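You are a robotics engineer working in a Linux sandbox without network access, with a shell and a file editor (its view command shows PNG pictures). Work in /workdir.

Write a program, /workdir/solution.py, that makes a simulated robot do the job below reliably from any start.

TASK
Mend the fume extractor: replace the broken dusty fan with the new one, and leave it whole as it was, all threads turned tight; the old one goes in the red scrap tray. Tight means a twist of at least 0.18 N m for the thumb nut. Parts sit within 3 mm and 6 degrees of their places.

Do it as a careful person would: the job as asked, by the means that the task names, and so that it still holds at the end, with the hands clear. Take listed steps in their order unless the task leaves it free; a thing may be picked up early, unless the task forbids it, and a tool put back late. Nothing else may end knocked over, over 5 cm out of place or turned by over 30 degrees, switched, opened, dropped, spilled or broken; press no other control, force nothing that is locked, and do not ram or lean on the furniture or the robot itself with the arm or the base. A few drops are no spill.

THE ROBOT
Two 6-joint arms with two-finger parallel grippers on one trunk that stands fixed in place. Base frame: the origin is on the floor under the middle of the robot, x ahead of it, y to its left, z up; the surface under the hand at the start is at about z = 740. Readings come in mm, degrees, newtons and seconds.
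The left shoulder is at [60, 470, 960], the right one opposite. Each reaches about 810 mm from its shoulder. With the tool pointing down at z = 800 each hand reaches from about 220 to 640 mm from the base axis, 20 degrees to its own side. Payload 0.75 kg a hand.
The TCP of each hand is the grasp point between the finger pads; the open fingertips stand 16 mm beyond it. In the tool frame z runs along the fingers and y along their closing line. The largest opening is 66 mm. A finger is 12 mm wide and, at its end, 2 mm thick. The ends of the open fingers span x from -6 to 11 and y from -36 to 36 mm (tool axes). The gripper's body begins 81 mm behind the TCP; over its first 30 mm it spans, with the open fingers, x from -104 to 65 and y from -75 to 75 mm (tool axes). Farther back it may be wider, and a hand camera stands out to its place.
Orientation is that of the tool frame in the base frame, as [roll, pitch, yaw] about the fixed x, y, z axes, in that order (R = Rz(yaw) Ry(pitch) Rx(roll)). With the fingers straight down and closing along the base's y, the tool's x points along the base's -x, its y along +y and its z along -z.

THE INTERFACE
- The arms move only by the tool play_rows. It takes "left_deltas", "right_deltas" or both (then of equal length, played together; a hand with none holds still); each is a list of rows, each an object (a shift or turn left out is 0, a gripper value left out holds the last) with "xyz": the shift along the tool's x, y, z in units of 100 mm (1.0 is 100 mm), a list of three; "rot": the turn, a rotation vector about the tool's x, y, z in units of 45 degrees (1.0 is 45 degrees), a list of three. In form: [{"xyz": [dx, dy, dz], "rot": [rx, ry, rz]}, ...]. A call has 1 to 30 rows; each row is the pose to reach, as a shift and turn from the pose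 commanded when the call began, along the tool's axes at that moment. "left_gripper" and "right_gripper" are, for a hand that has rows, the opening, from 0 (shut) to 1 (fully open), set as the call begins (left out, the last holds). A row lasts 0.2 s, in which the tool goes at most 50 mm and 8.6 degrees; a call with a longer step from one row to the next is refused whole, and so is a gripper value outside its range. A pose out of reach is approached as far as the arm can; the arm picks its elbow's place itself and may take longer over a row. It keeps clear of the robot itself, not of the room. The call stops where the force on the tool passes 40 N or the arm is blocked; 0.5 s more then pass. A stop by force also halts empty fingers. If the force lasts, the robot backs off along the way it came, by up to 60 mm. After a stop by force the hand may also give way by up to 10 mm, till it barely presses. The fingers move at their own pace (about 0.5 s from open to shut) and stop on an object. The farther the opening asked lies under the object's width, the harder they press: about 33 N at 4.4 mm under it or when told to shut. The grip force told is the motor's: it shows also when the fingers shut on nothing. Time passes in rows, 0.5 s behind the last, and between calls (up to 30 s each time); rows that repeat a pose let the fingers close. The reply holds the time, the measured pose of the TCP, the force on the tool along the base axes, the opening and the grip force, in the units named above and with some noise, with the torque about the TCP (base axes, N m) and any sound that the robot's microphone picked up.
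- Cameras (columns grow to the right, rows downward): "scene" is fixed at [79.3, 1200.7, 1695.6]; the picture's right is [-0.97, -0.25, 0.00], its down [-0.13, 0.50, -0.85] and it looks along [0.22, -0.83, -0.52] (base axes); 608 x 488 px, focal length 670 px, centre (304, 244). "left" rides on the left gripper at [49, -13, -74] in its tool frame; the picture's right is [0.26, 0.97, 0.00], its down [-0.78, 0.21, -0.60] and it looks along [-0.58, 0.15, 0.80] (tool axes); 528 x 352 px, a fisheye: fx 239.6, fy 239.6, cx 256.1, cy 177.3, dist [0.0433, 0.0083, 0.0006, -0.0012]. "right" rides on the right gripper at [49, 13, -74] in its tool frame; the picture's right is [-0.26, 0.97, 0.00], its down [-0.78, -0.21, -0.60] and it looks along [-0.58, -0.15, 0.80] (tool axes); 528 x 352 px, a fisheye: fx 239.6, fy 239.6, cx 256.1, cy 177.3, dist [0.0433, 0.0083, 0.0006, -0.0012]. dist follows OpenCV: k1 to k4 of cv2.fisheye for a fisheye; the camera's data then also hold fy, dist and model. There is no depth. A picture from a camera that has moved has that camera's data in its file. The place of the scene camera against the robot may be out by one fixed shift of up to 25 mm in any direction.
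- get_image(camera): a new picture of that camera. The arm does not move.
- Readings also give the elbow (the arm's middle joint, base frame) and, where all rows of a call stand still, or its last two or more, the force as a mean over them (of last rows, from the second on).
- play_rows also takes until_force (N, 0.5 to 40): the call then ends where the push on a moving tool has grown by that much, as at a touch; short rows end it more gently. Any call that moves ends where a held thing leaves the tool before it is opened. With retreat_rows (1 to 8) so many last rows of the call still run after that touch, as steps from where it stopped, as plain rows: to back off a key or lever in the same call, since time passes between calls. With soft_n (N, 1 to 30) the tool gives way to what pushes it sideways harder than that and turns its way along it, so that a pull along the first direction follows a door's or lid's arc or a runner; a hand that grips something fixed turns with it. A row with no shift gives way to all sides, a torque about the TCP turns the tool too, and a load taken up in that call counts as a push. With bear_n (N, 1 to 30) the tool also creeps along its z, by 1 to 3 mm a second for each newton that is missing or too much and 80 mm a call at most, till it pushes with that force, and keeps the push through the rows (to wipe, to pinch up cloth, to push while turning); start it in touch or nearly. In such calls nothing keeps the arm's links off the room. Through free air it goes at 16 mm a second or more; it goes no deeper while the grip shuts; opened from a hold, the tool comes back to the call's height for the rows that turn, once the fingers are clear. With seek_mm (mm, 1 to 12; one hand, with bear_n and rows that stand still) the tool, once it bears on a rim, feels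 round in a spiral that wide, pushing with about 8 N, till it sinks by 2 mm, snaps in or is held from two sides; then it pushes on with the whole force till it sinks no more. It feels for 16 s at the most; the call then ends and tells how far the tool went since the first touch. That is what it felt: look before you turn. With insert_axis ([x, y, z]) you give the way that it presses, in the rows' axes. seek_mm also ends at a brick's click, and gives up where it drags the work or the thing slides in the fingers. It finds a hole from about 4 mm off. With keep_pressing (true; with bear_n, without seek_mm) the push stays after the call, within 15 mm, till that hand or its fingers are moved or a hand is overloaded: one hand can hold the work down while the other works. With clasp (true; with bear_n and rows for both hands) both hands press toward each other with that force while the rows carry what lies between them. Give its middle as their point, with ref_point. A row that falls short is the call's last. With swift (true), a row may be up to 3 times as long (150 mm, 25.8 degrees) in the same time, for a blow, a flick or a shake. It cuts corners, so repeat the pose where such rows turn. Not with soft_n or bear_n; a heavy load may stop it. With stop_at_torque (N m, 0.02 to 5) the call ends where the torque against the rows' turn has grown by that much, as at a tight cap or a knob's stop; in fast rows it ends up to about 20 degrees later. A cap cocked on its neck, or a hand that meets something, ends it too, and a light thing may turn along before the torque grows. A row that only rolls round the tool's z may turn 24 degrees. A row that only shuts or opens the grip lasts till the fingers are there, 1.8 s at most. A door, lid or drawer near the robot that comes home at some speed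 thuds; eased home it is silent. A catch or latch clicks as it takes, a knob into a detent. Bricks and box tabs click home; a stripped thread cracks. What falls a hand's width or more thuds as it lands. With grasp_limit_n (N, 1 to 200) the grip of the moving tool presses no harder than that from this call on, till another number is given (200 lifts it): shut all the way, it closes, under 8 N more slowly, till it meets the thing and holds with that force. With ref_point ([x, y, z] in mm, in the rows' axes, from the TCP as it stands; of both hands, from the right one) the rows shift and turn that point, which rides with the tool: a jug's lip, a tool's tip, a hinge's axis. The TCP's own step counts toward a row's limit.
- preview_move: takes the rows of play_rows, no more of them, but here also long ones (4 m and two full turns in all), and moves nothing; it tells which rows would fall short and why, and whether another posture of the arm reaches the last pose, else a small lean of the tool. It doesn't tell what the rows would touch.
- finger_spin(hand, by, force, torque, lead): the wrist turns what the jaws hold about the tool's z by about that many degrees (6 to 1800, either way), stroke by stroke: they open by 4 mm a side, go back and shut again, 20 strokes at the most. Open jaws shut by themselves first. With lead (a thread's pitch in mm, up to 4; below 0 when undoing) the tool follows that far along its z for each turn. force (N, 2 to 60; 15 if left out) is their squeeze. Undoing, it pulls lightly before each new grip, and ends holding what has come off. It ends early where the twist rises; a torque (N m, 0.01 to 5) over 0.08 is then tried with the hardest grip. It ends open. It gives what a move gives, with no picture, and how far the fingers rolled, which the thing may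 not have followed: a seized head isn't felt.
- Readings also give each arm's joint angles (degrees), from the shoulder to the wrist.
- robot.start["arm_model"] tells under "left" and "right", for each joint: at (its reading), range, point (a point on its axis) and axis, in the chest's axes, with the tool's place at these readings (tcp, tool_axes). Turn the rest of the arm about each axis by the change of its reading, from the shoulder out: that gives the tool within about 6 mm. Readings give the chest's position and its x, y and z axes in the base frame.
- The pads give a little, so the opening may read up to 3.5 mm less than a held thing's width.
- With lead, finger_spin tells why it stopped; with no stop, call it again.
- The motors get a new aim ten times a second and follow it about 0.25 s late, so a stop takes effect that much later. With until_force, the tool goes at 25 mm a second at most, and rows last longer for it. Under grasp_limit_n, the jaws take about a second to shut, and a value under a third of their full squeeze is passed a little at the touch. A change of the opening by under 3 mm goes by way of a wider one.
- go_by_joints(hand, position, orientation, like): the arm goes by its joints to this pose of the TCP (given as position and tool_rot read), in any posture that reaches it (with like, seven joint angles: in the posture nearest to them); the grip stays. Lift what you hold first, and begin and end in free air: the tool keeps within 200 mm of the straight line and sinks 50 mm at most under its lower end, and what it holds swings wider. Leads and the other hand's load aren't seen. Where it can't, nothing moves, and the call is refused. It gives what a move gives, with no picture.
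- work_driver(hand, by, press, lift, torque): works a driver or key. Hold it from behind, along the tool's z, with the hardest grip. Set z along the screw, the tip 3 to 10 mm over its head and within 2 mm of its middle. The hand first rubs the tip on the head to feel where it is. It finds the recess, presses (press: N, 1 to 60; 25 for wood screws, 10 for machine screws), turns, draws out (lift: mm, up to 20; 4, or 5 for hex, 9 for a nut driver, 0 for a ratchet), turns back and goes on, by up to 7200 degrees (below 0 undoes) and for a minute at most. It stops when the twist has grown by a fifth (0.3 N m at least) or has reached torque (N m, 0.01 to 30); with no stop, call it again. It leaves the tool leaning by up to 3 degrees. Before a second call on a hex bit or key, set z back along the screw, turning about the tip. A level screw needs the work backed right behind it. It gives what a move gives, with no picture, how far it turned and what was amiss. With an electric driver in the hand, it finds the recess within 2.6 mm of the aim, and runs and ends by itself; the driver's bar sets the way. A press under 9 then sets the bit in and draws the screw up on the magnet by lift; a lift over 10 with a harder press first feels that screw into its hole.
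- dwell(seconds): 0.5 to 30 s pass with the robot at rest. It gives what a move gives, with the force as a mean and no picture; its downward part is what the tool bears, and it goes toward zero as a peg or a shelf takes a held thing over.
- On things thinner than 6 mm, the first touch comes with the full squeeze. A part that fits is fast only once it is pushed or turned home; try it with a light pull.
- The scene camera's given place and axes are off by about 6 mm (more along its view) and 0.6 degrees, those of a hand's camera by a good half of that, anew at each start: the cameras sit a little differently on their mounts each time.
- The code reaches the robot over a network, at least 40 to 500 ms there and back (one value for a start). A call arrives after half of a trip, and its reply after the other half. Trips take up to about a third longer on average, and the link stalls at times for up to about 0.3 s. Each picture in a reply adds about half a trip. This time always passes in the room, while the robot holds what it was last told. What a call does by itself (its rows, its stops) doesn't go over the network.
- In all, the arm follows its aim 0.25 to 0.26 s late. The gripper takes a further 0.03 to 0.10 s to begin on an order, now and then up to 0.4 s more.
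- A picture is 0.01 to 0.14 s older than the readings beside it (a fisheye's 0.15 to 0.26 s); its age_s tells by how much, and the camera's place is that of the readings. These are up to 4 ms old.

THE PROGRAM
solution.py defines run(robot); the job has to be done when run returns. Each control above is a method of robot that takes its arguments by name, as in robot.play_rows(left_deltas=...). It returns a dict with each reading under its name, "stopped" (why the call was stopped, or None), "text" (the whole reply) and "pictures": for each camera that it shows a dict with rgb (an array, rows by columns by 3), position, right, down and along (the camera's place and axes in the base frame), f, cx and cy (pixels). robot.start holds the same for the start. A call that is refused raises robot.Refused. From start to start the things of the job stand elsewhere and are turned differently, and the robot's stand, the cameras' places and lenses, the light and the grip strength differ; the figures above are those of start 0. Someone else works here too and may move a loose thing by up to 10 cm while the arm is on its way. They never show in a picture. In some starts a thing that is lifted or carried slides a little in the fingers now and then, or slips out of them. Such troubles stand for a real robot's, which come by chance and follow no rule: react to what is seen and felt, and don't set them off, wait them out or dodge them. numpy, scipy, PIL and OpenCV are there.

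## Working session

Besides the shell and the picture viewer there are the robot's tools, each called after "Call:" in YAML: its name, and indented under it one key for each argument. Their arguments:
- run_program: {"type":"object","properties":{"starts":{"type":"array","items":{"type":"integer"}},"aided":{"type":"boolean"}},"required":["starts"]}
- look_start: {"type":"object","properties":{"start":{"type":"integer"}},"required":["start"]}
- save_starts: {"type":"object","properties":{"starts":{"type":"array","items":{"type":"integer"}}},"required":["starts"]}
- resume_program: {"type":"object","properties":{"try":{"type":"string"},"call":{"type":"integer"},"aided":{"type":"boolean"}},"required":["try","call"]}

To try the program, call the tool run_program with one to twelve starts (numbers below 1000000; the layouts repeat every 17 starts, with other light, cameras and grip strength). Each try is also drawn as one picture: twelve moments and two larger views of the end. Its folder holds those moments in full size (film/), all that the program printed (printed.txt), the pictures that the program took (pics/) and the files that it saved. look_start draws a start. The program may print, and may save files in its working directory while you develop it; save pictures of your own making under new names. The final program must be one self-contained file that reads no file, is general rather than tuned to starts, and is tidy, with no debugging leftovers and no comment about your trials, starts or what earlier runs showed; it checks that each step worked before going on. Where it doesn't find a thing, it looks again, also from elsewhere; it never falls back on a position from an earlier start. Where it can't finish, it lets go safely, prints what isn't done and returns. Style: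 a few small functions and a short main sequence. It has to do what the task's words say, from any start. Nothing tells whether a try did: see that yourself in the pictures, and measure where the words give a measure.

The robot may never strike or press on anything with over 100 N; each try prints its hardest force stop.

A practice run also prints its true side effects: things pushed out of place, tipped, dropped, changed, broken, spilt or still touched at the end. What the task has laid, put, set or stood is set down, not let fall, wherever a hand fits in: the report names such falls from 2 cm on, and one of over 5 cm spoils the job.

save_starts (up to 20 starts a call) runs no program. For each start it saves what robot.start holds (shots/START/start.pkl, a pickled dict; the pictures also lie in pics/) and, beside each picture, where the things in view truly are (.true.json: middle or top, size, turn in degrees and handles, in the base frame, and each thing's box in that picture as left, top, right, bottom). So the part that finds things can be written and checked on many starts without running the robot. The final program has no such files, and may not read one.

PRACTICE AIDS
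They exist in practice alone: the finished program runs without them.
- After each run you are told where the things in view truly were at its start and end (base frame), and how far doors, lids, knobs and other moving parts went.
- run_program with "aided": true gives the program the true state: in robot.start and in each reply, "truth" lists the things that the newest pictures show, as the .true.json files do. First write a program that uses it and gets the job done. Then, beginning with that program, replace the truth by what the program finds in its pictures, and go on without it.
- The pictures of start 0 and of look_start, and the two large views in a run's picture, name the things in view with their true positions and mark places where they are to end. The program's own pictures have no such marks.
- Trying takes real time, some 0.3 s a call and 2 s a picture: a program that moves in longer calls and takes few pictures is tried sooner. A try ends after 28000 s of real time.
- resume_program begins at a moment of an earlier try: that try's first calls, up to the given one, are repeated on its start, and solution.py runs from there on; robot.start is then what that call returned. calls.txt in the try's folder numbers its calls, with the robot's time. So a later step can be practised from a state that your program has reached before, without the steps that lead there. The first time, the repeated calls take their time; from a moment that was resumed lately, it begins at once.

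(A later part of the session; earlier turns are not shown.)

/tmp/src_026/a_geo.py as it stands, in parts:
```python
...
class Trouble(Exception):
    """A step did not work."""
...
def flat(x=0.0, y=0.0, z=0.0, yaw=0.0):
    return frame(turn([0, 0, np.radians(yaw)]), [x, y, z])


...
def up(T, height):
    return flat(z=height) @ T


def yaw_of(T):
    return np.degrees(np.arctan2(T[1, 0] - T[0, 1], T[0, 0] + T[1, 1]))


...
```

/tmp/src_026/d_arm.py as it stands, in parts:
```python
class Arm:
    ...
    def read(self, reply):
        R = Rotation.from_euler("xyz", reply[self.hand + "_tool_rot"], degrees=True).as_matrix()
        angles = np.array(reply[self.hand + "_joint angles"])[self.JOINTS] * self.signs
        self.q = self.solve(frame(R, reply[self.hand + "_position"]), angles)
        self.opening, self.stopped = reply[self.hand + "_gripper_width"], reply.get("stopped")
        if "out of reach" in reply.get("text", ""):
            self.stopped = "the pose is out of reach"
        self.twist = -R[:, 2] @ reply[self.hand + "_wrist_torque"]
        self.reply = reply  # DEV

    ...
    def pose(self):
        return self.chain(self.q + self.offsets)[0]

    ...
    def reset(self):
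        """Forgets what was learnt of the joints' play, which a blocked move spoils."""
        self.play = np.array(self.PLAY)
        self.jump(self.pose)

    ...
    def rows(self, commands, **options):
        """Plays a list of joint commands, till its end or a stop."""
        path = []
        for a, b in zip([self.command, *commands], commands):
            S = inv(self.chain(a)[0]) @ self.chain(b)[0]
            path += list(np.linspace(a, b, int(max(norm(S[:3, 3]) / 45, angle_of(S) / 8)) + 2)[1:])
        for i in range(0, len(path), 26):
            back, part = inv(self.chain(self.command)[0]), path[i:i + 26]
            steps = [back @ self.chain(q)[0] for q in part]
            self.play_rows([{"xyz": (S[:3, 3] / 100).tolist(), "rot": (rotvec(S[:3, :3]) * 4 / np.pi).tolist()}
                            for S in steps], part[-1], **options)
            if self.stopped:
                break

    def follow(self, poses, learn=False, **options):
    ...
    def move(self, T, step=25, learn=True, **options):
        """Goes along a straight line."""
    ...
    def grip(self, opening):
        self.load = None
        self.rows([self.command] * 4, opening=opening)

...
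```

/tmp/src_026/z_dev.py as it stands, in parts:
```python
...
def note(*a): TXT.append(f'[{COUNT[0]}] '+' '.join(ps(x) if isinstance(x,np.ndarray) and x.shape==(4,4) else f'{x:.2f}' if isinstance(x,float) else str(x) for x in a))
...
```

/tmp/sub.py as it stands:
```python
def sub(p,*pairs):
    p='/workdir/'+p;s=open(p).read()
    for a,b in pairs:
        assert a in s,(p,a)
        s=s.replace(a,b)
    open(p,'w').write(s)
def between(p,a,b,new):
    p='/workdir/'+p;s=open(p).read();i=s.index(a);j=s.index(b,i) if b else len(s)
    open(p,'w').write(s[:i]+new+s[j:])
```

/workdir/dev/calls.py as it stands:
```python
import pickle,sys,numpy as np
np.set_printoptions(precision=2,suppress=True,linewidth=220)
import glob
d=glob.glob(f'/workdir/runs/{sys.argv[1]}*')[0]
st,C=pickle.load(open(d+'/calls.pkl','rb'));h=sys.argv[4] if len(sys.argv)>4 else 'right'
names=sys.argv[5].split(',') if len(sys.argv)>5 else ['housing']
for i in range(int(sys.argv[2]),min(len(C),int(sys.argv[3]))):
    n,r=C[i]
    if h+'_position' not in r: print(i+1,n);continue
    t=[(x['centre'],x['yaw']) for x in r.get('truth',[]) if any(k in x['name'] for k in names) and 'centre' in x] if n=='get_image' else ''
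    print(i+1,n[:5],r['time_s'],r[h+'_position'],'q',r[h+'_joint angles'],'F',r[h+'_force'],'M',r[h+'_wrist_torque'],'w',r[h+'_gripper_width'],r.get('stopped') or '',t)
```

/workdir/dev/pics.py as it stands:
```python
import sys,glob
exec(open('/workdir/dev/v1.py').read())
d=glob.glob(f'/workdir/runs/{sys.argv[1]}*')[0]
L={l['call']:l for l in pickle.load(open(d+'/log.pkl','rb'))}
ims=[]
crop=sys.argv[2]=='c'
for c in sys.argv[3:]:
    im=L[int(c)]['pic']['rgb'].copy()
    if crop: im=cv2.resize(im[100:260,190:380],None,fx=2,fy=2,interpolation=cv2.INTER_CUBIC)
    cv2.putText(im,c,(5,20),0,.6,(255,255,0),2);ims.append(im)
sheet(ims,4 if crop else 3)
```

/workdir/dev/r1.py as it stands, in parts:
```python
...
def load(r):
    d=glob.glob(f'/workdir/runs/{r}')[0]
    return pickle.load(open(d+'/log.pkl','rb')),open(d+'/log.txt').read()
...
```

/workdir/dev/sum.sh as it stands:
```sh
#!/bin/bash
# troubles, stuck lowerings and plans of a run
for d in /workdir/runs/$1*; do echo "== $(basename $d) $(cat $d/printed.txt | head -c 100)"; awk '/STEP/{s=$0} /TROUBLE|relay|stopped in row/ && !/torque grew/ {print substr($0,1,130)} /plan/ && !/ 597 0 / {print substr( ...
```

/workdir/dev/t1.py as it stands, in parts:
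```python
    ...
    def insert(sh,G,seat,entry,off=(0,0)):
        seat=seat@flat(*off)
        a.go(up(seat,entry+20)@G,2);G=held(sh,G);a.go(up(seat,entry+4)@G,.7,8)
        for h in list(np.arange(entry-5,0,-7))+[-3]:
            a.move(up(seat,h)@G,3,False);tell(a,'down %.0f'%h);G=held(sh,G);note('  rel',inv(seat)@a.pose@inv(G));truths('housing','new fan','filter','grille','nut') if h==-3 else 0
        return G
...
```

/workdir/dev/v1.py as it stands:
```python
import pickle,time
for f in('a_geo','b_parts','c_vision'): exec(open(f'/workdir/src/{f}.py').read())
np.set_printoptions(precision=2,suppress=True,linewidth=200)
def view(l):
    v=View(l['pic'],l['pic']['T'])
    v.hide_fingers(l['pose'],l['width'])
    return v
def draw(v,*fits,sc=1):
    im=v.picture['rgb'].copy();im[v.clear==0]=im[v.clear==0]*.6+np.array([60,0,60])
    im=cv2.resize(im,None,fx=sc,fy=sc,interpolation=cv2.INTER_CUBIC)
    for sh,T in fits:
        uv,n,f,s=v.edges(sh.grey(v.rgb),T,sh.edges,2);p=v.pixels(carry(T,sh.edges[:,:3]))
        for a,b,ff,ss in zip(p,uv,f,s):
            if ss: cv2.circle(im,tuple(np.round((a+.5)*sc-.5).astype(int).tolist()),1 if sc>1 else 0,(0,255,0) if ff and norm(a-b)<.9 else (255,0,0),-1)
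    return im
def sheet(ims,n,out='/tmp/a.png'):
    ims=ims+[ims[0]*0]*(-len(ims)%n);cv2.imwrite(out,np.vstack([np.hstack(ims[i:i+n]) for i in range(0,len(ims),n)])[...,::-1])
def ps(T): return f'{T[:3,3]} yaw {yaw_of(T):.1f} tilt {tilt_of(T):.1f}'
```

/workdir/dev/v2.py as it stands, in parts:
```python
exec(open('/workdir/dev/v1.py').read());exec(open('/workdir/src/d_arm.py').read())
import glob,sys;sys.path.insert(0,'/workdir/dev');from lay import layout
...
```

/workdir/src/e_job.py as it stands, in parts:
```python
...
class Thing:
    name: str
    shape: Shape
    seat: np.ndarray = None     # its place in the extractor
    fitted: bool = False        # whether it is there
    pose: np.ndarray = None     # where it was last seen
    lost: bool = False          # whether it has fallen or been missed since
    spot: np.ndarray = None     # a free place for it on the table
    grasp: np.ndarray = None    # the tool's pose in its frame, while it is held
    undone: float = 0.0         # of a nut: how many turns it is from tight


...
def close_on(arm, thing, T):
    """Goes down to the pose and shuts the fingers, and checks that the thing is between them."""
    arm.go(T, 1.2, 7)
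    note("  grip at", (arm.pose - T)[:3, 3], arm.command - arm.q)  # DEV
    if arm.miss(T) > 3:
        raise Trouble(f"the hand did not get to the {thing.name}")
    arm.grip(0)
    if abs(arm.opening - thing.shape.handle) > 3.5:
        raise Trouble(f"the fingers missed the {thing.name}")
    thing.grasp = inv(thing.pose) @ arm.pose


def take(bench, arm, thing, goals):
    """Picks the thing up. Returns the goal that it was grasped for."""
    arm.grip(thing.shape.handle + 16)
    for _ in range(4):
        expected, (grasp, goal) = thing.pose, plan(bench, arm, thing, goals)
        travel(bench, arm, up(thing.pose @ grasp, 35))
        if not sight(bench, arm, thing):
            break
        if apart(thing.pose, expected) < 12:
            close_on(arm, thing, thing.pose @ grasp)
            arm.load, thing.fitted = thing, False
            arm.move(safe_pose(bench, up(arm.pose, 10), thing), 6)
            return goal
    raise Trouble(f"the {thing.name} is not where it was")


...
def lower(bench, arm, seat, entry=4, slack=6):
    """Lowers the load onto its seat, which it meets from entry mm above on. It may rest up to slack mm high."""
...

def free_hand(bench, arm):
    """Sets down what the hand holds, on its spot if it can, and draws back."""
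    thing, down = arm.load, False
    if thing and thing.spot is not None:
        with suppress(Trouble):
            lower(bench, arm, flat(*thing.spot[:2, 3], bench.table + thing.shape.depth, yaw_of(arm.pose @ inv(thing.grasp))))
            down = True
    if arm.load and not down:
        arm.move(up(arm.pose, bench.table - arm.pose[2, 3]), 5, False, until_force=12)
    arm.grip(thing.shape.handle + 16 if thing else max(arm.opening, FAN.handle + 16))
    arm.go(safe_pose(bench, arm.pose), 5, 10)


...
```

```bash
cd /workdir; awk -F'[][]' '$2>=150 && $2<=300' runs/028_start56/log.txt | cut -c1-260; python3 dev/calls.py 028_start56 215 236 right nut,housing | cut -c1-300
```

```text
[150] park thumb nut [ 516.   -484.    754.87] yaw 0.0 tilt 0.0
[151] plan thumb nut 597 0 roll 12.41 -1.73 [ 516.   -484.    754.87] yaw -90.0 tilt 0.0
[154]   see thumb nut [ 461.22 -177.67  842.52] -67 0 0.97; [ 461.22 -177.67  842.5 ] -67 0 0.95;
[158]   go 4 1.20 [-0.47 -0.21 -1.95] 0.97
[158]   grip at [-0.47 -0.21 -1.95] [ 0.22 -2.16 -0.75 -0.05  0.07 -0.3 ]
[161]   >> play_rows ['heard: thud', 'stopped in row 10 (right hand): the held thing left the tool; the commanded pose is now the measured one']
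[162] TROUBLE the thumb nut slipped out of the fingers
[176] examine [ 498.   -381.91  739.87] yaw 11.4 tilt 0.0 44.32298 [ 488. -304.]
[186] examine [ 485.07 -298.67  739.87] yaw 22.0 tilt 0.0 57.14759 [ 484. -296.]
[186]   lies [0.22 0.22 0.23] 0.0: 1.024; 43: 0.981; 90: 0.913; 180: 0.996; [ 482.32 -297.81  754.87] yaw 0.0 tilt 0.0
[186]   uneven [0.05 0.01 0.02]
[186]    T thumb nut [414.0, -65.0, 829.0] -66.00 0 [822.0, 837.0]
[186]    T thumb nut [484.0, -298.0, 747.0] -63.00 0 [740.0, 755.0]
[189]   see thumb nut [ 482.76 -296.77  754.4 ] -4 0 0.83; [ 482.56 -298.35  755.38] 1 0 0.81;
[205] park thumb nut [ 268.   -220.    754.87] yaw 0.0 tilt 0.0
[206] plan thumb nut 597 0 roll -4.15 -9.75 [ 268.   -220.    754.87] yaw 30.0 tilt 0.0
[211]   see thumb nut [ 482.46 -297.86  754.75] -3 0 0.92; [ 482.47 -297.86  754.75] -3 0 0.92;
[212]   grip at [-0.86 -0.61  0.12] [-0.12 -0.11 -0.9   0.08 -0.26 -0.16]
[221]   go 5 3 [1.92 2.92 3.38] 3.49
[223]   held [ 0.32 -0.42 -1.38] yaw -29.7 tilt 0.3 0.71
[224]   >> play_rows ['stops so far: 1, the hardest at 54 N', 'stopped in row 2 (right hand): the force on the tool passed its limit at 54 N (the readings are from after the stop); the commanded pose is now the measured one']
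[225]   >> go_by_joints ['stops so far: 1, the hardest at 54 N']
[225] TROUBLE the right hand was stopped: stopped in row 2 (right hand): the force on the tool passed its limit at 54 N (the readings are from after the stop); the commanded pose is now the measured one
[226]   >> go_by_joints ['stops so far: 1, the hardest at 54 N']
[227]   >> play_rows ['stops so far: 1, the hardest at 54 N']
[228]   >> play_rows ['stops so far: 1, the hardest at 54 N']
[229]   >> play_rows ['stops so far: 2, the hardest at 54 N', 'stopped in row 2 (right hand): the force on the tool passed its limit at 44 N (the readings are from after the stop); the commanded pose is now the measured one']
[230]   >> go_by_joints ['stops so far: 2, the hardest at 54 N']
[231]   >> play_rows ['stops so far: 2, the hardest at 54 N', "stopped in row 1 (right hand): the force on the tool changed by as much as was asked; the commanded pose now lies on the row's line, as far along as the tool got"]
[232]   >> go_by_joints ['stops so far: 2, the hardest at 54 N']
[233]   >> play_rows ['stops so far: 2, the hardest at 54 N']
[234]   >> play_rows ['stops so far: 2, the hardest at 54 N']
[235]   >> go_by_joints ['stops so far: 2, the hardest at 54 N']
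[236]   >> play_rows ['stops so far: 2, the hardest at 54 N']
[237]   >> play_rows ['stops so far: 2, the hardest at 54 N']
[238]   >> play_rows ['stops so far: 2, the hardest at 54 N']
[239]   >> play_rows ['stops so far: 2, the hardest at 54 N']
[240]   >> dwell ['stops so far: 2, the hardest at 54 N']
[241]   see thumb nut [ 280.34 -207.15  778.85] 31 0 0.31; [ 281.52 -217.76  778.87] 31 0 0.24;
[242]   >> play_rows ['stops so far: 2, the hardest at 54 N']
[243]   >> play_rows ['stops so far: 2, the hardest at 54 N']
[244]   >> dwell ['stops so far: 2, the hardest at 54 N']
[246]   >> play_rows ['stops so far: 2, the hardest at 54 N']
[247]   >> dwell ['stops so far: 2, the hardest at 54 N']
[249]   >> play_rows ['stops so far: 2, the hardest at 54 N']
[250]   >> dwell ['stops so far: 2, the hardest at 54 N']
[251] examine [ 271.09 -217.01  739.87] yaw 50.2 tilt 0.0 53.990288 [ 284. -208.]
[251]   lies [0.2  0.13 0.09] 0.0: 0.871; 43: 0.912; 90: 0.943; 180: 0.822; [ 285.68 -204.26  756.99] yaw 120.0 tilt 0.0
[251]    T thumb nut [414.0, -65.0, 829.0] -66.00 0 [822.0, 837.0]
[251]    T thumb nut [290.0, -210.0, 752.0] 24.00 90 [740.0, 765.0]
[252]   >> play_rows ['stops so far: 2, the hardest at 54 N']
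[253]   >> play_rows ['stops so far: 2, the hardest at 54 N']
[254]   >> dwell ['stops so far: 2, the hardest at 54 N']
[256]   >> play_rows ['stops so far: 2, the hardest at 54 N']
[257]   >> dwell ['stops so far: 2, the hardest at 54 N']
[259]   >> play_rows ['stops so far: 2, the hardest at 54 N']
[260]   >> dwell ['stops so far: 2, the hardest at 54 N']
[262]   >> play_rows ['stops so far: 2, the hardest at 54 N']
[263]   >> dwell ['stops so far: 2, the hardest at 54 N']
[265]   >> play_rows ['stops so far: 2, the hardest at 54 N']
[266]   >> dwell ['stops so far: 2, the hardest at 54 N']
[267] bay [ 400.   -488.    739.87] yaw -43.0 tilt 0.0 207.00
[267] upright 90 False [ 400.   -488.    739.87] yaw -43.0 tilt 0.0
[268]   >> play_rows ['stops so far: 2, the hardest at 54 N']
[268] plan thumb nut 597 0 roll -70.33 40.00 [ 400.   -488.    756.99] yaw -43.0 tilt 0.0
[269]   >> play_rows ['stops so far: 2, the hardest at 54 N']
[270]   >> play_rows ['stops so far: 2, the hardest at 54 N']
[271]   >> dwell ['stops so far: 2, the hardest at 54 N']
[272]   see thumb nut [ 287.5  -205.92  756.99] 114 0 0.73; [ 287.47 -205.87  756.99] 115 0 0.72;
[273]   >> play_rows ['stops so far: 2, the hardest at 54 N']
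[273]   grip at [-0.62  0.26 -0.67] [-0.03 -0.07  0.25 -0.06 -0.57  0.43]
[274]   >> play_rows ['stops so far: 2, the hardest at 54 N']
[275]   >> play_rows ['stops so far: 2, the hardest at 54 N']
[276]   >> play_rows ['stops so far: 2, the hardest at 54 N']
[277]   >> play_rows ['stops so far: 2, the hardest at 54 N']
[278]   >> play_rows ['stops so far: 2, the hardest at 54 N']
[279]   >> play_rows ['stops so far: 2, the hardest at 54 N']
[279]   set t 506.80 [ 401.32 -489.15  762.11] F [-1.0, -1.1, 10.5] M [0.03, 0.16, 0.02] w 24.40 lag [ 0.25  0.21  0.2  -0.03 -0.26 -0.05]
[280]   >> play_rows ['stops so far: 2, the hardest at 54 N']
[281]   >> play_rows ['stops so far: 2, the hardest at 54 N']
[282]   >> play_rows ['stops so far: 2, the hardest at 54 N']
[283]   >> play_rows ['stops so far: 2, the hardest at 54 N']
[284]   >> play_rows ['stops so far: 2, the hardest at 54 N']
[285]   >> dwell ['stops so far: 2, the hardest at 54 N']
[287]   >> play_rows ['stops so far: 2, the hardest at 54 N']
[288]   >> dwell ['stops so far: 2, the hardest at 54 N']
[290]   >> play_rows ['stops so far: 2, the hardest at 54 N']
[291]   >> dwell ['stops so far: 2, the hardest at 54 N']
[292] examine [ 400.   -488.    739.87] yaw -3.0 tilt 0.0 55.19372 [ 400. -488.]
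[292]   lies [0.19 0.21 0.22] 0.0: 0.907; 43: 0.939; 90: 1.004; 180: 0.888; [ 398.64 -490.64  756.99] yaw -40.0 tilt 0.0
[292]    T thumb nut [414.0, -65.0, 829.0] -66.00 0 [822.0, 837.0]
[292]    T thumb nut [398.0, -488.0, 752.0] -133.00 90 [740.0, 765.0]
[292] upright 90 True [ 400.   -488.    739.87] yaw -43.0 tilt 0.0
[293]   >> play_rows ['stops so far: 2, the hardest at 54 N']
[293] plan thumb nut 597 40 roll 26.37 -151.10 [ 403.35 -491.12  751.97] yaw 137.0 tilt 80.0
[294]   >> play_rows ['stops so far: 2, the hardest at 54 N']
[295]   >> play_rows ['stops so far: 2, the hardest at 54 N']
[296]   >> play_rows ['stops so far: 2, the hardest at 54 N']
[297]   >> dwell ['stops so far: 2, the hardest at 54 N']
[298]   see thumb nut [ 398.87 -490.47  756.99] -44 3 0.82; [ 398.87 -490.47  756.99] -44 3 0.82;
[299]   >> play_rows ['stops so far: 2, the hardest at 54 N']
[300]   >> play_rows ['stops so far: 2, the hardest at 54 N']
[300]   grip at [-0.02 -0.63 -0.69] [ 0.31 -1.87  0.31  0.24  0.23  0.15]
216 play_ 395.0 [271.7, -215.8, 785.4] q [49.8, 17.9, 0.0, 126.0, 1.1, 34.7, -12.1] F [-3.0, -3.2, 18.0] M [-0.17, 0.08, -0.05] w 24.8  
217 play_ 396.2 [271.8, -213.8, 784.1] q [50.2, 18.1, 0.0, 126.0, 0.7, 34.0, -11.5] F [-3.2, -1.9, 22.9] M [-0.14, 0.03, -0.04] w 25.2  
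218 play_ 397.4 [272.4, -214.7, 783.3] q [50.0, 18.2, 0.0, 126.0, 0.8, 34.0, -11.6] F [0.1, 2.0, 22.0] M [0.02, -0.17, 0.02] w 25.2  
219 play_ 398.6 [271.5, -215.9, 781.0] q [50.0, 18.6, 0.0, 126.0, 0.8, 34.0, -11.5] F [1.0, 4.4, 22.4] M [0.02, -0.12, 0.07] w 25.2  
220 play_ 399.8 [271.2, -216.3, 780.5] q [49.9, 18.7, 0.0, 126.1, 0.8, 34.0, -11.6] F [1.5, 3.6, 29.0] M [-0.07, -0.13, 0.01] w 25.2  
221 play_ 401.1 [271.1, -216.6, 780.4] q [49.9, 18.7, 0.0, 126.1, 0.7, 34.0, -11.6] F [0.3, 3.9, 35.8] M [-0.08, -0.23, -0.01] w 25.2  
222 dwell 402.3 [271.1, -216.8, 780.4] q [49.9, 18.7, 0.0, 126.1, 0.6, 34.0, -11.6] F [0.6, 2.9, 37.3] M [-0.11, -0.28, 0.01] w 25.2  
223 get_image
224 play_ 404.1 [271.2, -216.8, 780.9] q [49.9, 18.6, 0.0, 126.2, 0.7, 34.0, -11.5] F [-1.6, -2.1, 10.5] M [-0.06, -0.15, 0.01] w 25.0 stopped in row 2 (right hand): the force on the tool passed its limit at 54 N (the readings are from after the stop); the commanded pose is now the measured one 
225 go_by 405.1 [271.6, -216.5, 781.0] q [49.9, 18.6, 0.0, 126.2, 0.8, 34.0, -11.7] F [0.9, 1.4, 9.3] M [-0.16, 0.08, -0.02] w 25.0  
226 go_by 406.2 [271.6, -216.5, 781.1] q [49.9, 18.5, 0.0, 126.2, 0.7, 34.0, -11.6] F [-1.6, -1.2, 3.2] M [0.02, -0.06, -0.01] w 25.0  
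227 play_ 407.4 [271.8, -216.1, 780.8] q [49.8, 18.6, 0.0, 126.2, 1.0, 33.8, -11.8] F [-0.6, -2.7, 19.3] M [-0.36, 0.01, -0.06] w 24.7  
228 play_ 408.6 [271.9, -215.9, 780.3] q [49.8, 18.6, 0.0, 126.3, 1.0, 33.4, -11.7] F [-1.2, -2.8, 38.0] M [-0.65, -0.1, -0.07] w 24.8  
229 play_ 410.0 [272.1, -215.7, 781.0] q [49.8, 18.4, 0.0, 126.4, 1.0, 33.2, -11.7] F [-1.7, -2.0, 9.5] M [-0.17, -0.14, 0.0] w 24.8 stopped in row 2 (right hand): the force on the tool passed its limit at 44 N (the readings are from after the stop); the commanded pose is now the measured one 
230 go_by 411.0 [272.1, -215.6, 781.1] q [49.8, 18.4, 0.0, 126.4, 1.1, 33.2, -11.7] F [-1.1, -1.6, 4.9] M [-0.11, -0.05, -0.03] w 24.8  
231 play_ 412.6 [272.5, -214.6, 781.1] q [49.8, 18.4, 0.0, 126.4, 1.2, 32.9, -11.8] F [-0.7, 0.4, 2.9] M [-0.01, -0.18, 0.01] w 24.8 stopped in row 1 (right hand): the force on the tool changed by as much as was asked; the commanded pose now lies on the row's line, as far along as the tool got 
232 go_by 413.6 [273.1, -214.3, 781.1] q [49.8, 18.4, 0.0, 126.4, 1.0, 32.8, -11.6] F [-0.5, 0.5, 1.8] M [-0.13, 0.07, 0.0] w 24.8  
233 play_ 415.4 [272.7, -213.8, 781.1] q [49.8, 18.4, 0.0, 126.4, 1.4, 32.7, -11.8] F [1.0, 0.2, 3.9] M [-0.17, -0.03, 0.01] w 40.9  
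234 play_ 418.4 [272.4, -213.8, 866.7] q [49.9, 5.5, 0.0, 123.0, 1.1, 48.7, -11.4] F [-0.8, 0.0, -3.7] M [0.06, -0.09, 0.04] w 41.0  
235 go_by 419.4 [272.7, -213.5, 867.1] q [49.8, 5.5, 0.0, 122.9, 1.1, 48.7, -11.4] F [-0.4, 0.3, -2.2] M [0.07, -0.09, 0.02] w 41.0  
236 play_ 421.0 [273.0, -213.2, 867.6] q [49.8, 5.4, 0.0, 122.8, 1.1, 48.7, -11.4] F [0.9, 0.5, -2.4] M [0.05, -0.06, 0.0] w 41.0  
```

```bash
cd /workdir; awk -F'[][]' '$2>=105 && $2<=160' runs/028_start55/log.txt | cut -c1-220; grep -n "lowered\|STEP" runs/028_start55/log.txt | cut -c1-120
```

```text
[108]   see thumb nut [418.82 -68.22 840.19] 7 0 0.93; [418.82 -68.22 840.19] 7 0 0.93;
[112]   go 4 1.20 [0.04 0.46 1.3 ] 0.65
[112]   grip at [0.04 0.46 1.3 ] [ 0.14 -2.62 -0.4  -0.02  0.08 -0.06]
[114] stroke 5.25 -0.02 None [419.46 -67.87 849.17] [ 0.13 -2.33 -0.69  0.18  0.41 -0.65]
[119]   see thumb nut [419.04 -68.21 840.71] 3 0 0.98; [419.01 -68.17 840.68] 12 0 0.95;
[121]   grip at [-0.09 -0.63 -0.36] [ 0.29 -0.16 -0.47 -0.17  0.59  0.4 ]
[123] stroke 6.13 -0.05 None [418.12 -68.74 846.95] [ 0.11 -0.28 -0.27  0.17  0.22 -0.88]
[128]   see thumb nut [419.26 -68.15 841.54] 10 0 0.93; [419.26 -68.15 841.54] 10 0 0.93;
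[134]   go 5 1.20 [1.31 3.17 3.49] 3.43
[134]   grip at [1.31 3.17 3.49] [-0.4  -2.86  0.11  0.03  0.09 -0.58]
[134] TROUBLE the hand did not get to the thumb nut
[143]   see extractor [358.36 -82.02 821.14] 13 0 0.96; [358.36 -82.02 821.14] 13 0 0.96;
[150]   see thumb nut [418.97 -67.77 842.15] 14 0 0.93; [418.96 -67.78 842.13] 14 0 0.93;
[151]   grip at [ 0.27  0.4  -1.79] [ 0.15 -0.51  0.13  0.24 -0.1   0.31]
[153] stroke 7.01 -0.02 None [419.44 -68.27 846.14] [ 0.23 -0.47 -0.03  0.27 -0.05 -0.54]
[155] STEP set_aside thumb nut
[159]   see extractor [358.35 -82.15 821.32] 13 0 0.92; [358.35 -82.15 821.32] 13 0 0.92;
3:[0] STEP survey
26:[52] STEP unscrew thumb nut
58:[155] STEP set_aside thumb nut
67:[194] lowered thumb nut [-0.52  1.27 -0.61] yaw -0.2 tilt 1.1
69:[198] STEP unscrew thumb nut
95:[271] STEP set_aside thumb nut
104:[310] lowered thumb nut [ 0.88  1.12 -0.64] yaw -0.2 tilt 1.2
106:[314] STEP set_aside grille
114:[350] lowered grille [ 0.06  0.54 -0.56] yaw 0.2 tilt 0.2
116:[354] STEP set_aside filter
125:[394] lowered filter [ 1.42  0.88 -0.69] yaw -0.3 tilt 0.2
127:[398] STEP scrap old fan
147:[448] lowered old fan [ 2.48 -2.11  0.06] yaw -0.3 tilt 0.3
150:[454] STEP fit new fan
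162:[490] lowered new fan [-0.04 -0.28 -0.6 ] yaw 0.1 tilt 0.3
165:[494] STEP fit filter
175:[525] lowered filter [0.43 0.68 0.09] yaw 0.1 tilt 0.3
178:[529] STEP fit grille
190:[565] lowered grille [0.42 0.35 0.07] yaw -0.2 tilt 0.1
193:[569] STEP fit thumb nut
203:[594] lowered thumb nut [ 1.19  1.37 10.14] yaw -0.6 tilt 1.6
207:[605] lowered thumb nut [-1.29  0.05  3.47] yaw 0.3 tilt 4.0
211:[618] lowered thumb nut [ 1.25 -1.74 10.14] yaw -0.3 tilt 0.5
215:[631] lowered thumb nut [ 2.24  1.55 10.03] yaw -0.2 tilt 0.3
219:[643] lowered thumb nut [-1.15 -0.39  0.26] yaw -0.0 tilt 1.2
222:[647] STEP tighten thumb nut
254:[738] STEP fit thumb nut
264:[765] lowered thumb nut [ 1.98  1.73 10.14] yaw -0.1 tilt 1.6
267:[775] lowered thumb nut [ 1.59  2.54 10.12] yaw 0.2 tilt 2.2
270:[785] lowered thumb nut [-1.63 -0.4   1.13] yaw -0.6 tilt 1.7
273:[789] STEP tighten thumb nut
310:[890] STEP put_back
312:[893] STEP stow
```

```bash
cd /workdir; python3 - <<'E'
import pickle
L=pickle.load(open('runs/028_start56/log.pkl','rb'));print([l['call'] for l in L if 186<l['call']<255])
E
python3 dev/pics.py 028_start56 f 192 195 201 223 241 245; python3 dev/calls.py 028_start56 186 252 right fan | grep -c get; python3 - <<'E'
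import pickle
st,C=pickle.load(open('/workdir/runs/028_start56/calls.pkl','rb'))
for i,(n,r) in enumerate(C[:260]):
    if n=='get_image':
        t=[(x['name'],x['centre']) for x in r.get('truth',[]) if 'new fan' in x['name']]
        if t: print(i+1,t)
E
```

```text
[189, 192, 195, 199, 202, 205, 211, 223, 241, 245, 248, 251]
12
4 [('new fan', [412.0, -284.0, 758.0])]
6 [('new fan', [412.0, -284.0, 758.0])]
9 [('new fan', [412.0, -284.0, 758.0])]
12 [('new fan', [412.0, -284.0, 758.0])]
15 [('new fan', [412.0, -284.0, 758.0])]
18 [('new fan', [412.0, -284.0, 758.0])]
21 [('new fan', [412.0, -284.0, 758.0])]
24 [('new fan', [412.0, -284.0, 758.0])]
28 [('new fan', [412.0, -284.0, 758.0])]
31 [('new fan', [412.0, -284.0, 758.0])]
34 [('new fan', [412.0, -284.0, 758.0])]
37 [('new fan', [412.0, -284.0, 758.0])]
41 [('new fan', [412.0, -284.0, 758.0])]
44 [('new fan', [412.0, -284.0, 758.0])]
53 [('new fan', [412.0, -284.0, 758.0])]
67 [('new fan', [412.0, -284.0, 758.0])]
78 [('new fan', [412.0, -284.0, 758.0])]
88 [('new fan', [412.0, -284.0, 758.0])]
96 [('new fan', [412.0, -284.0, 758.0])]
104 [('new fan', [412.0, -284.0, 758.0])]
113 [('new fan', [412.0, -284.0, 758.0])]
122 [('new fan', [412.0, -284.0, 758.0])]
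135 [('new fan', [412.0, -284.0, 758.0])]
138 [('new fan', [412.0, -284.0, 758.0])]
141 [('new fan', [412.0, -284.0, 758.0])]
144 [('new fan', [412.0, -284.0, 758.0])]
147 [('new fan', [412.0, -284.0, 758.0])]
150 [('new fan', [412.0, -284.0, 758.0])]
154 [('new fan', [412.0, -284.0, 758.0])]
170 [('new fan', [412.0, -284.0, 758.0])]
173 [('new fan', [412.0, -284.0, 758.0])]
176 [('new fan', [412.0, -284.0, 758.0])]
180 [('new fan', [412.0, -284.0, 758.0])]
183 [('new fan', [412.0, -284.0, 758.0])]
186 [('new fan', [412.0, -284.0, 758.0])]
189 [('new fan', [412.0, -284.0, 758.0])]
192 [('new fan', [412.0, -284.0, 758.0])]
195 [('new fan', [412.0, -284.0, 758.0])]
199 [('new fan', [412.0, -284.0, 758.0])]
202 [('new fan', [412.0, -284.0, 758.0])]
205 [('new fan', [412.0, -284.0, 758.0])]
211 [('new fan', [324.0, -243.0, 758.0])]
223 [('new fan', [325.0, -243.0, 758.0])]
241 [('new fan', [333.0, -243.0, 758.0])]
245 [('new fan', [333.0, -243.0, 758.0])]
248 [('new fan', [333.0, -243.0, 758.0])]
251 [('new fan', [333.0, -243.0, 758.0])]
255 [('new fan', [333.0, -243.0, 758.0])]
258 [('new fan', [333.0, -243.0, 758.0])]Traceback (most recent call last):
  File "/workdir/dev/pics.py", line 8, in <module>
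    im=L[int(c)]['pic']['rgb'].copy()
       ~^^^^^^^^
KeyError: 201
```

```bash
cd /workdir; python3 - <<'E'
import pickle,glob,numpy as np,re
F=[]
for d in sorted(glob.glob('runs/02[78]*')):
    st,C=pickle.load(open(d+'/calls.pkl','rb'))
    log=[(int(m[1]),m[2]) for m in re.finditer(r'\[(\d+)\] (.*)',open(d+'/log.txt').read())]
    for i,(n,r) in enumerate(C):
        if n=='play_rows':
            for h in ('right','left'):
                f=np.array(r[h+'_force']);F.append(f[2])
                if f[2]>21:
                    nxt=[t for c,t in log if c>=i+1][0]
                    print(d[-11:],i+1,h,f,r[h+'_position'],r[h+'_gripper_width'],nxt[:50])
print(np.percentile(F,[50,90,99,99.9]))
E
```

```text
027_start52 325 right [-4.4  0.2 23.2] [300.4, -396.2, 763.6] 23.0   held [  0.06  -0.06 -19.29] yaw -104.5 tilt 0.5 
028_start52 323 right [-4.2 -1.7 24.9] [303.2, -412.5, 762.1] 22.9   held [ -0.13  -0.04 -18.16] yaw -104.7 tilt 0.2 
028_start56 217 right [-3.2 -1.9 22.9] [271.8, -213.8, 784.1] 25.2   go 5 3 [1.92 2.92 3.38] 3.49
028_start56 218 right [ 0.1  2.  22. ] [272.4, -214.7, 783.3] 25.2   go 5 3 [1.92 2.92 3.38] 3.49
028_start56 219 right [ 1.   4.4 22.4] [271.5, -215.9, 781.0] 25.2   go 5 3 [1.92 2.92 3.38] 3.49
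028_start56 220 right [ 1.5  3.6 29. ] [271.2, -216.3, 780.5] 25.2   go 5 3 [1.92 2.92 3.38] 3.49
028_start56 221 right [ 0.3  3.9 35.8] [271.1, -216.6, 780.4] 25.2   go 5 3 [1.92 2.92 3.38] 3.49
028_start56 228 right [-1.2 -2.8 38. ] [271.9, -215.9, 780.3] 24.8   >> play_rows ['stops so far: 1, the hardest at 5
028_start58 321 right [-3.6 -2.  21.3] [281.8, -282.0, 762.7] 23.1   held [  0.25  -0.06 -18.15] yaw -135.3 tilt 0.3 
028_start59 302 right [-2.1  0.4 22.5] [308.4, -471.1, 762.6] 22.9   held [  0.57   0.04 -19.67] yaw -120.3 tilt 0.1 
[ 0.      2.5    11.8    17.4219]
```

```bash
cd /workdir; python3 - <<'E'
exec(open('/tmp/sub.py').read())
sub('src/d_arm.py',
('''        self.twist = -R[:, 2] @ reply[self.hand + "_wrist_torque"]
''','''        self.twist, self.push = -R[:, 2] @ reply[self.hand + "_wrist_torque"], reply[self.hand + "_force"][2]
'''),
('''            if self.stopped:
                raise Trouble(f"the {self.hand} hand was stopped: {self.stopped}")
''','''            if self.stopped or self.push > 20:
                raise Trouble(f"the {self.hand} hand was stopped: {self.stopped or 'something is under it'}")
'''))
sub('src/e_job.py',
('''    grasp: np.ndarray = None ''','''    origin: np.ndarray = None   # where it was last picked up
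    grasp: np.ndarray = None '''),
("            arm.load, thing.fitted = thing, False\n","            arm.load, thing.origin, thing.fitted = thing, thing.pose, False\n"))
between('src/e_job.py','def free_hand','    arm.grip(thing.shape.handle + 16 if thing','''def set_down(bench, arm):
    """Lowers the load onto its spot, else where it came from, else till it touches."""
    thing, places = arm.load, [(arm.load.origin, arm.load.shape.entry)]
    if thing.spot is not None:
        places.insert(0, (flat(*thing.spot[:2, 3], bench.table + thing.shape.depth, yaw_of(arm.pose @ inv(thing.grasp))), 4))
    for place in places:
        with suppress(Trouble):
            return lower(bench, arm, *place)
        if not arm.load:
            return
        arm.reset()
    arm.move(up(arm.pose, bench.table - arm.pose[2, 3]), 5, False, until_force=12)


def free_hand(bench, arm):
    """Sets down what the hand holds, and draws back."""
    if thing := arm.load:
        set_down(bench, arm)
''')
E
cat > dev/t21.py <<'E'
_pp=parking_place;_done=set()
def parking_place(bench,arm,thing):
    T=_pp(bench,arm,thing)
    if id(thing) in _done: return T
    _done.add(id(thing))
    p=bench.new_fan.pose[:2,3];d=p-bench.housing.pose[:2,3];d=d/norm(d)
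    off={'thumb nut':20,'filter':60,'grille':75}[thing.name]
    side=np.array([-d[1],d[0]]);side=side*np.sign(side@(arm.shoulder[:2,3]-p))
    note('TROUBLE forced spot for',thing.name)
    return flat(*(p+off*side),T[2,3])
E
dev/mk.sh t21.py
```

```text
(no output)
```

Call:
run_program:
  starts: [58,55,59]
  aided: true

```text
start 58: the program ran to its end; ended at 1037 s after 765 calls; force stops 2, the hardest at 41 N; side effects: none; picture: runs/029_start58/film.png
truly, at the start (base frame, mm): extractor housing middle [457.0, -153.0, 789.0], turned -95.0 degrees; new fan middle [367.0, -418.0, 758.0], turned 4.0 degrees; carbon filter middle [457.0, -153.0, 805.0], turned -95.0 degrees; extractor grille middle [457.0, -153.0, 828.0], turned -95.0 degrees; thumb nut middle [462.0, -91.0, 829.0], turned -95.0 degrees; thumb nut middle [451.0, -214.0, 829.0], turned -95.0 degrees; scrap top [320.0, 37.0, 744.0], turned -58.0 degrees; red scrap tray middle [320.0, 37.0, 755.0], turned -58.0 degrees; leaflet middle [711.0, -241.0, 873.0], turned -94.0 degrees; green plug middle [384.0, 346.0, 746.0], turned -90.0 degrees; safety goggles middle [730.0, -618.0, 777.0], turned -105.0 degrees
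truly, at the end (base frame, mm): extractor housing middle [433.0, -169.0, 789.0], turned -97.0 degrees; new fan middle [388.0, -416.0, 758.0], turned 3.0 degrees; carbon filter middle [434.0, -168.0, 805.0], turned -97.0 degrees; extractor grille middle [279.0, -291.0, 750.0], turned -90.0 degrees; thumb nut middle [501.0, -344.0, 747.0], turned -126.0 degrees; thumb nut middle [494.0, -504.0, 747.0], turned 155.0 degrees; scrap top [320.0, 37.0, 744.0], turned -58.0 degrees; red scrap tray middle [320.0, 37.0, 755.0], turned -58.0 degrees; leaflet middle [711.0, -241.0, 873.0], turned -94.0 degrees; yellow plug middle [384.0, 460.0, 746.0], turned -90.0 degrees; green plug middle [384.0, 346.0, 746.0], turned -90.0 degrees
Stopped: the fingers missed the filter. Not done: set aside filter, scrap old fan, fit new fan, fit filter, fit grille, fit thumb nut, tighten thumb nut, fit thumb nut, tighten thumb nut, put back, stow.

start 55: the program ran to its end; ended at 1783 s after 1121 calls; force stops 0; side effects: none; picture: runs/029_start55/film.png
truly, at the start (base frame, mm): extractor housing middle [354.0, -84.0, 789.0], turned -167.0 degrees; new fan middle [431.0, -341.0, 758.0], turned -123.0 degrees; carbon filter middle [354.0, -84.0, 805.0], turned -167.0 degrees; extractor grille middle [354.0, -84.0, 828.0], turned -167.0 degrees; thumb nut middle [415.0, -70.0, 829.0], turned -167.0 degrees; thumb nut middle [294.0, -98.0, 829.0], turned -167.0 degrees; scrap top [329.0, 158.0, 744.0], turned -93.0 degrees; red scrap tray middle [329.0, 158.0, 755.0], turned -93.0 degrees; leaflet middle [675.0, 59.0, 873.0], turned -78.0 degrees; green plug middle [384.0, 496.0, 746.0], turned -90.0 degrees
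truly, at the end (base frame, mm): extractor housing middle [354.0, -87.0, 789.0], turned -168.0 degrees; carbon filter middle [354.0, -87.0, 805.0], turned -169.0 degrees; extractor grille middle [355.0, -88.0, 828.0], turned -168.0 degrees; thumb nut middle [415.0, -75.0, 829.0], turned 180.0 degrees; thumb nut middle [293.0, -100.0, 829.0], turned 168.0 degrees; broken dusty fan middle [325.0, 153.0, 762.0], turned 178.0 degrees; scrap top [329.0, 158.0, 744.0], turned -93.0 degrees; red scrap tray middle [329.0, 158.0, 755.0], turned -93.0 degrees
The extractor is mended.

start 59: the program ran to its end; ended at 1605 s after 978 calls; force stops 0; side effects: none; picture: runs/029_start59/film.png
truly, at the start (base frame, mm): extractor housing middle [324.0, -239.0, 789.0], turned -69.0 degrees; new fan middle [477.0, -376.0, 758.0], turned -55.0 degrees; carbon filter middle [324.0, -239.0, 805.0], turned -69.0 degrees; extractor grille middle [324.0, -239.0, 828.0], turned -69.0 degrees; thumb nut middle [302.0, -182.0, 829.0], turned -69.0 degrees; thumb nut middle [347.0, -297.0, 829.0], turned -69.0 degrees; scrap top [303.0, -35.0, 744.0], turned -90.0 degrees; red scrap tray middle [303.0, -35.0, 755.0], turned -90.0 degrees; leaflet middle [651.0, -71.0, 873.0], turned -85.0 degrees
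truly, at the end (base frame, mm): extractor housing middle [321.0, -243.0, 789.0], turned -70.0 degrees; new fan middle [322.0, -243.0, 772.0], turned 20.0 degrees; carbon filter middle [321.0, -242.0, 805.0], turned -70.0 degrees; extractor grille middle [322.0, -243.0, 828.0], turned -70.0 degrees; thumb nut middle [300.0, -184.0, 829.0], turned -88.0 degrees; thumb nut middle [343.0, -301.0, 829.0], turned -98.0 degrees; broken dusty fan middle [303.0, -35.0, 762.0], turned -90.0 degrees; scrap top [303.0, -35.0, 744.0], turned -90.0 degrees; yellow plug middle [334.0, 460.0, 746.0], turned -90.0 degrees; green plug middle [334.0, 346.0, 746.0], turned -90.0 degrees
The extractor is mended.
```

```bash
cd /workdir; dev/sum.sh 029 30; awk -F'[][]' '$2>=560' runs/029_start58/log.txt | grep -v "stops so far: ., the hardest at 41 N'\]" | cut -c1-200
```

```text
== 029_start55 The extractor is mended.
[152] TROUBLE forced spot for thumb nut
[166] TROUBLE the right hand was stopped: something is under it
[405] TROUBLE forced spot for thumb nut
[416] TROUBLE the right hand was stopped: something is under it
[494] TROUBLE forced spot for grille
[510] TROUBLE the right hand was stopped: something is under it
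[527]   >> play_rows ["stopped in row 4 (right hand): the force on the tool changed by as much as was asked; the commanded pose no
[603] TROUBLE forced spot for filter
[618] TROUBLE the right hand was stopped: something is under it
[710] plan old fan 597 16 roll -31.77 -1.12 [332.28 156.03 7
   stuck 6 unsettled 12
== 029_start58 Stopped: the fingers missed the filter. Not done: set aside filter, scrap old fan, fit new fan, fit 
[143] TROUBLE forced spot for thumb nut
[154]   >> play_rows ['stops so far: 1, the hardest at 40 N', 'stopped in row 9 (right hand): the force on the tool passed its lim
[155] TROUBLE the right hand was stopped: stopped in row 9 (right hand): the force on the tool passed its limit at 40 N (the readi
[303] TROUBLE forced spot for thumb nut
[313] TROUBLE the right hand was stopped: something is under it
[419] TROUBLE forced spot for grille
[435] TROUBLE the right hand was stopped: something is under it
[538] TROUBLE forced spot for filter
[550] TROUBLE the right hand was stopped: something is under it
[557]   >> play_rows ['stops so far: 2, the hardest at 41 N', 'stopped in row 5 (right hand): the force on the tool passed its lim
[604]   >> play_rows ['right hand out of reach, approached as far as the arm can: row 4 (row 4: joint 2 at its end (1 is at the sh
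[634] TROUBLE the fingers missed the filter
[665] TROUBLE the fingers missed the filter
[694] TROUBLE the fingers missed the filter
[731] TROUBLE the fingers missed the filter
[762] TROUBLE the fingers missed the filter
   stuck 8 unsettled 5
== 029_start59 The extractor is mended.
[126] TROUBLE forced spot for thumb nut
[135] TROUBLE the right hand was stopped: something is under it
[284] TROUBLE forced spot for thumb nut
[295] TROUBLE the right hand was stopped: something is under it
[371] TROUBLE forced spot for grille
[385] TROUBLE the right hand was stopped: something is under it
[462] TROUBLE forced spot for filter
[476] TROUBLE the right hand was stopped: something is under it
   stuck 3 unsettled 5
[564]   held [ -4.51   0.13 -21.81] yaw 180.0 tilt 37.0 0.63
[570]   go 5 2.00 [-6.72 -8.22 -2.9 ] 10.62
[573]   held [  1.57   0.12 -16.94] yaw -179.6 tilt 36.0 0.92
[573] lowered filter [-0.78 -4.89 26.04] yaw -0.5 tilt 1.0
[580]   go 5 3 [-11.32 -14.4  -11.59] 18.32
[582]   held [  1.61   0.05 -16.82] yaw -179.3 tilt 36.4 0.93
[588]   go 5 2.00 [-7.28 -6.98 -4.42] 10.09
[591]   held [  1.67   0.23 -16.81] yaw -179.8 tilt 36.5 0.95
[591] lowered filter [ 6.62 -3.87 22.7 ] yaw -1.4 tilt 2.4
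[598]   go 5 3 [ -7.65  -3.59 -10.83] 8.45
[600]   held [  2.69   0.06 -16.34] yaw 179.8 tilt 45.5 0.89
[604]   >> play_rows ['right hand out of reach, approached as far as the arm can: row 4 (row 4: joint 2 at its end (1 is at the shoulder); short by 5.0 mm and 0.0 degrees)', 'stops so far: 2, the hard
[612]   see filter [ 440.78 -165.45  824.21] -98 1 0.51; [ 435.15 -152.4   831.29] -97 1 0.40;
[627] park filter [ 292.   -556.    749.84] yaw 0.0 tilt 0.0
[628] plan filter 597 0 roll -43.74 9.64 [ 292.   -556.    749.84] yaw 150.0 tilt 0.0
[631]   see filter [ 445.9  -169.26  822.73] -98 5 0.50; [ 430.91 -167.28  823.8 ] -97 2 0.43;
[633]   grip at [ 0.18 -0.09 -0.71] [-0.17 -0.44 -0.69  0.13  0.01 -0.01]
[634] TROUBLE the fingers missed the filter
[642]   see filter [ 440.5  -167.47  823.5 ] -97 2 0.54; [ 432.28 -167.59  821.54] -98 8 0.50;
[657] park filter [ 292.   -556.    749.84] yaw 0.0 tilt 0.0
[658] plan filter 597 0 roll -44.03 9.64 [ 292.   -556.    749.84] yaw 150.0 tilt 0.0
[661]   see filter [ 431.4  -168.08  819.39] -98 7 0.51; [ 444.96 -169.87  821.31] -98 2 0.51;
[664]   grip at [ 0.78 -0.06 -0.77] [ 0.28 -2.44 -0.79 -0.22  0.16 -0.03]
[665] TROUBLE the fingers missed the filter
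[673]   see filter [ 438.9  -167.05  823.19] -97 3 0.55; [ 430.4  -175.71  816.55] -97 2 0.52;
[688] park filter [ 292.   -556.    749.84] yaw 0.0 tilt 0.0
[689] plan filter 597 0 roll -43.92 9.64 [ 292.   -556.    749.84] yaw 150.0 tilt 0.0
[692]   see filter [ 432.23 -168.1   819.48] -97 5 0.52; [ 445.57 -169.87  821.53] -97 3 0.50;
[693]   grip at [-0.03  0.06 -2.36] [ 0.16 -0.31  0.1   0.05  0.04  0.23]
[694] TROUBLE the fingers missed the filter
[702]   see filter [ 431.09 -165.59  827.29] -98 10 0.58; [ 439.13 -166.84  823.02] -97 3 0.53;
[717] park filter [ 292.   -560.    749.84] yaw 0.0 tilt 0.0
[718] plan filter 597 0 roll -45.98 8.78 [ 292.   -560.    749.84] yaw 150.0 tilt 0.0
[721]   see filter [ 446.85 -169.88  824.62] -98 1 0.46; [ 430.95 -167.57  830.68] -98 0 0.45;
[721] plan filter 597 0 roll -44.56 8.78 [ 292.   -560.    749.84] yaw 150.0 tilt 0.0
[725]   see filter [ 432.9  -168.01  820.84] -98 5 0.52; [ 439.08 -168.86  824.29] -98 1 0.51;
[725] plan filter 597 0 roll -41.93 8.78 [ 292.   -560.    749.84] yaw 150.0 tilt 0.0
[728]   see filter [ 441.17 -169.54  820.21] -98 7 0.49; [ 433.7  -169.22  824.57] -97 10 0.43;
[730]   grip at [-0.66  0.65 -1.16] [-0.18 -2.55 -0.    0.15 -0.19 -0.37]
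[731] TROUBLE the fingers missed the filter
[739]   see filter [ 440.18 -167.4   821.67] -97 4 0.57; [ 440.18 -167.4   821.67] -97 4 0.57;
[754] park filter [ 292.   -556.    749.84] yaw 0.0 tilt 0.0
[755] plan filter 597 0 roll -44.08 9.64 [ 292.   -556.    749.84] yaw 150.0 tilt 0.0
[758]   see filter [ 432.43 -167.61  819.32] -98 4 0.52; [ 442.44 -168.59  820.58] -97 8 0.47;
[761]   grip at [-0.43 -0.35 -2.27] [-0.16 -1.7  -0.72 -0.04  0.05  0.11]
[762] TROUBLE the fingers missed the filter
[765] cpu 32.25
```

```bash
cd /workdir; python3 - <<'E'
exec(open('/tmp/sub.py').read())
sub('src/e_job.py',
('''    if abs(arm.opening - thing.shape.handle) > 3.5:
''','''    if abs(arm.opening - thing.shape.handle) > 3.5:
        thing.lost = not thing.fitted
'''))
E
dev/mk.sh t21.py
```

```text
(no output)
```

Call:
run_program:
  starts: [58,57]
  aided: true

```text
start 58: the program ran to its end; ended at 1085 s after 761 calls; force stops 1, the hardest at 42 N; side effects: none; picture: runs/030_start58/film.png
truly, at the start (base frame, mm): extractor housing middle [457.0, -153.0, 789.0], turned -95.0 degrees; new fan middle [367.0, -418.0, 758.0], turned 4.0 degrees; carbon filter middle [457.0, -153.0, 805.0], turned -95.0 degrees; extractor grille middle [457.0, -153.0, 828.0], turned -95.0 degrees; thumb nut middle [462.0, -91.0, 829.0], turned -95.0 degrees; thumb nut middle [451.0, -214.0, 829.0], turned -95.0 degrees; scrap top [320.0, 37.0, 744.0], turned -58.0 degrees; red scrap tray middle [320.0, 37.0, 755.0], turned -58.0 degrees; leaflet middle [711.0, -241.0, 873.0], turned -94.0 degrees; green plug middle [384.0, 346.0, 746.0], turned -90.0 degrees; safety goggles middle [730.0, -618.0, 777.0], turned -105.0 degrees
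truly, at the end (base frame, mm): extractor housing middle [455.0, -143.0, 789.0], turned -101.0 degrees; new fan middle [384.0, -417.0, 758.0], turned 2.0 degrees; carbon filter middle [455.0, -144.0, 805.0], turned -101.0 degrees; extractor grille middle [462.0, -151.0, 847.0], turned -99.0 degrees; thumb nut middle [474.0, -348.0, 747.0], turned -130.0 degrees; thumb nut middle [497.0, -503.0, 747.0], turned -34.0 degrees; scrap top [320.0, 37.0, 744.0], turned -58.0 degrees; leaflet middle [711.0, -241.0, 873.0], turned -94.0 degrees; red scrap tray middle [320.0, 37.0, 755.0], turned -58.0 degrees; yellow plug middle [384.0, 460.0, 746.0], turned -90.0 degrees; green plug middle [384.0, 346.0, 746.0], turned -90.0 degrees
Stopped: the grille was not seen clearly. Not done: set aside grille, set aside filter, scrap old fan, fit new fan, fit filter, fit grille, fit thumb nut, tighten thumb nut, fit thumb nut, tighten thumb nut, put back, stow.

start 57: the program ran to its end; ended at 1031 s after 531 calls; force stops 3, the hardest at 53 N; side effects: none; picture: runs/030_start57/film.png
truly, at the start (base frame, mm): extractor housing middle [297.0, -221.0, 789.0], turned -96.0 degrees; new fan middle [259.0, -406.0, 758.0], turned -165.0 degrees; carbon filter middle [297.0, -221.0, 805.0], turned -96.0 degrees; extractor grille middle [297.0, -221.0, 828.0], turned -96.0 degrees; thumb nut middle [303.0, -159.0, 829.0], turned -96.0 degrees; thumb nut middle [290.0, -283.0, 829.0], turned -96.0 degrees; scrap top [326.0, 75.0, 744.0], turned -71.0 degrees; yellow plug middle [384.0, 460.0, 746.0], turned -90.0 degrees; green plug middle [384.0, 346.0, 746.0], turned -90.0 degrees; leaflet middle [600.0, -263.0, 873.0], turned -85.0 degrees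; wiring chart middle [694.0, 640.0, 906.0], turned -90.0 degrees
truly, at the end (base frame, mm): extractor housing middle [315.0, -288.0, 789.0], turned -139.0 degrees; new fan middle [262.0, -417.0, 758.0], turned -163.0 degrees; carbon filter middle [315.0, -289.0, 805.0], turned -139.0 degrees; extractor grille middle [314.0, -288.0, 828.0], turned -139.0 degrees; thumb nut middle [514.0, -578.0, 747.0], turned -71.0 degrees; thumb nut middle [302.0, -592.0, 747.0], turned 72.0 degrees; scrap top [326.0, 75.0, 744.0], turned -71.0 degrees; yellow plug middle [384.0, 460.0, 746.0], turned -90.0 degrees; green plug middle [384.0, 346.0, 746.0], turned -90.0 degrees
Stopped: the right hand was stopped: the pose is out of reach. Not done: set aside thumb nut, set aside grille, set aside filter, scrap old fan, fit new fan, fit filter, fit grille, fit thumb nut, tighten thumb nut, fit thumb nut, tighten thumb nut, put back, stow.
```

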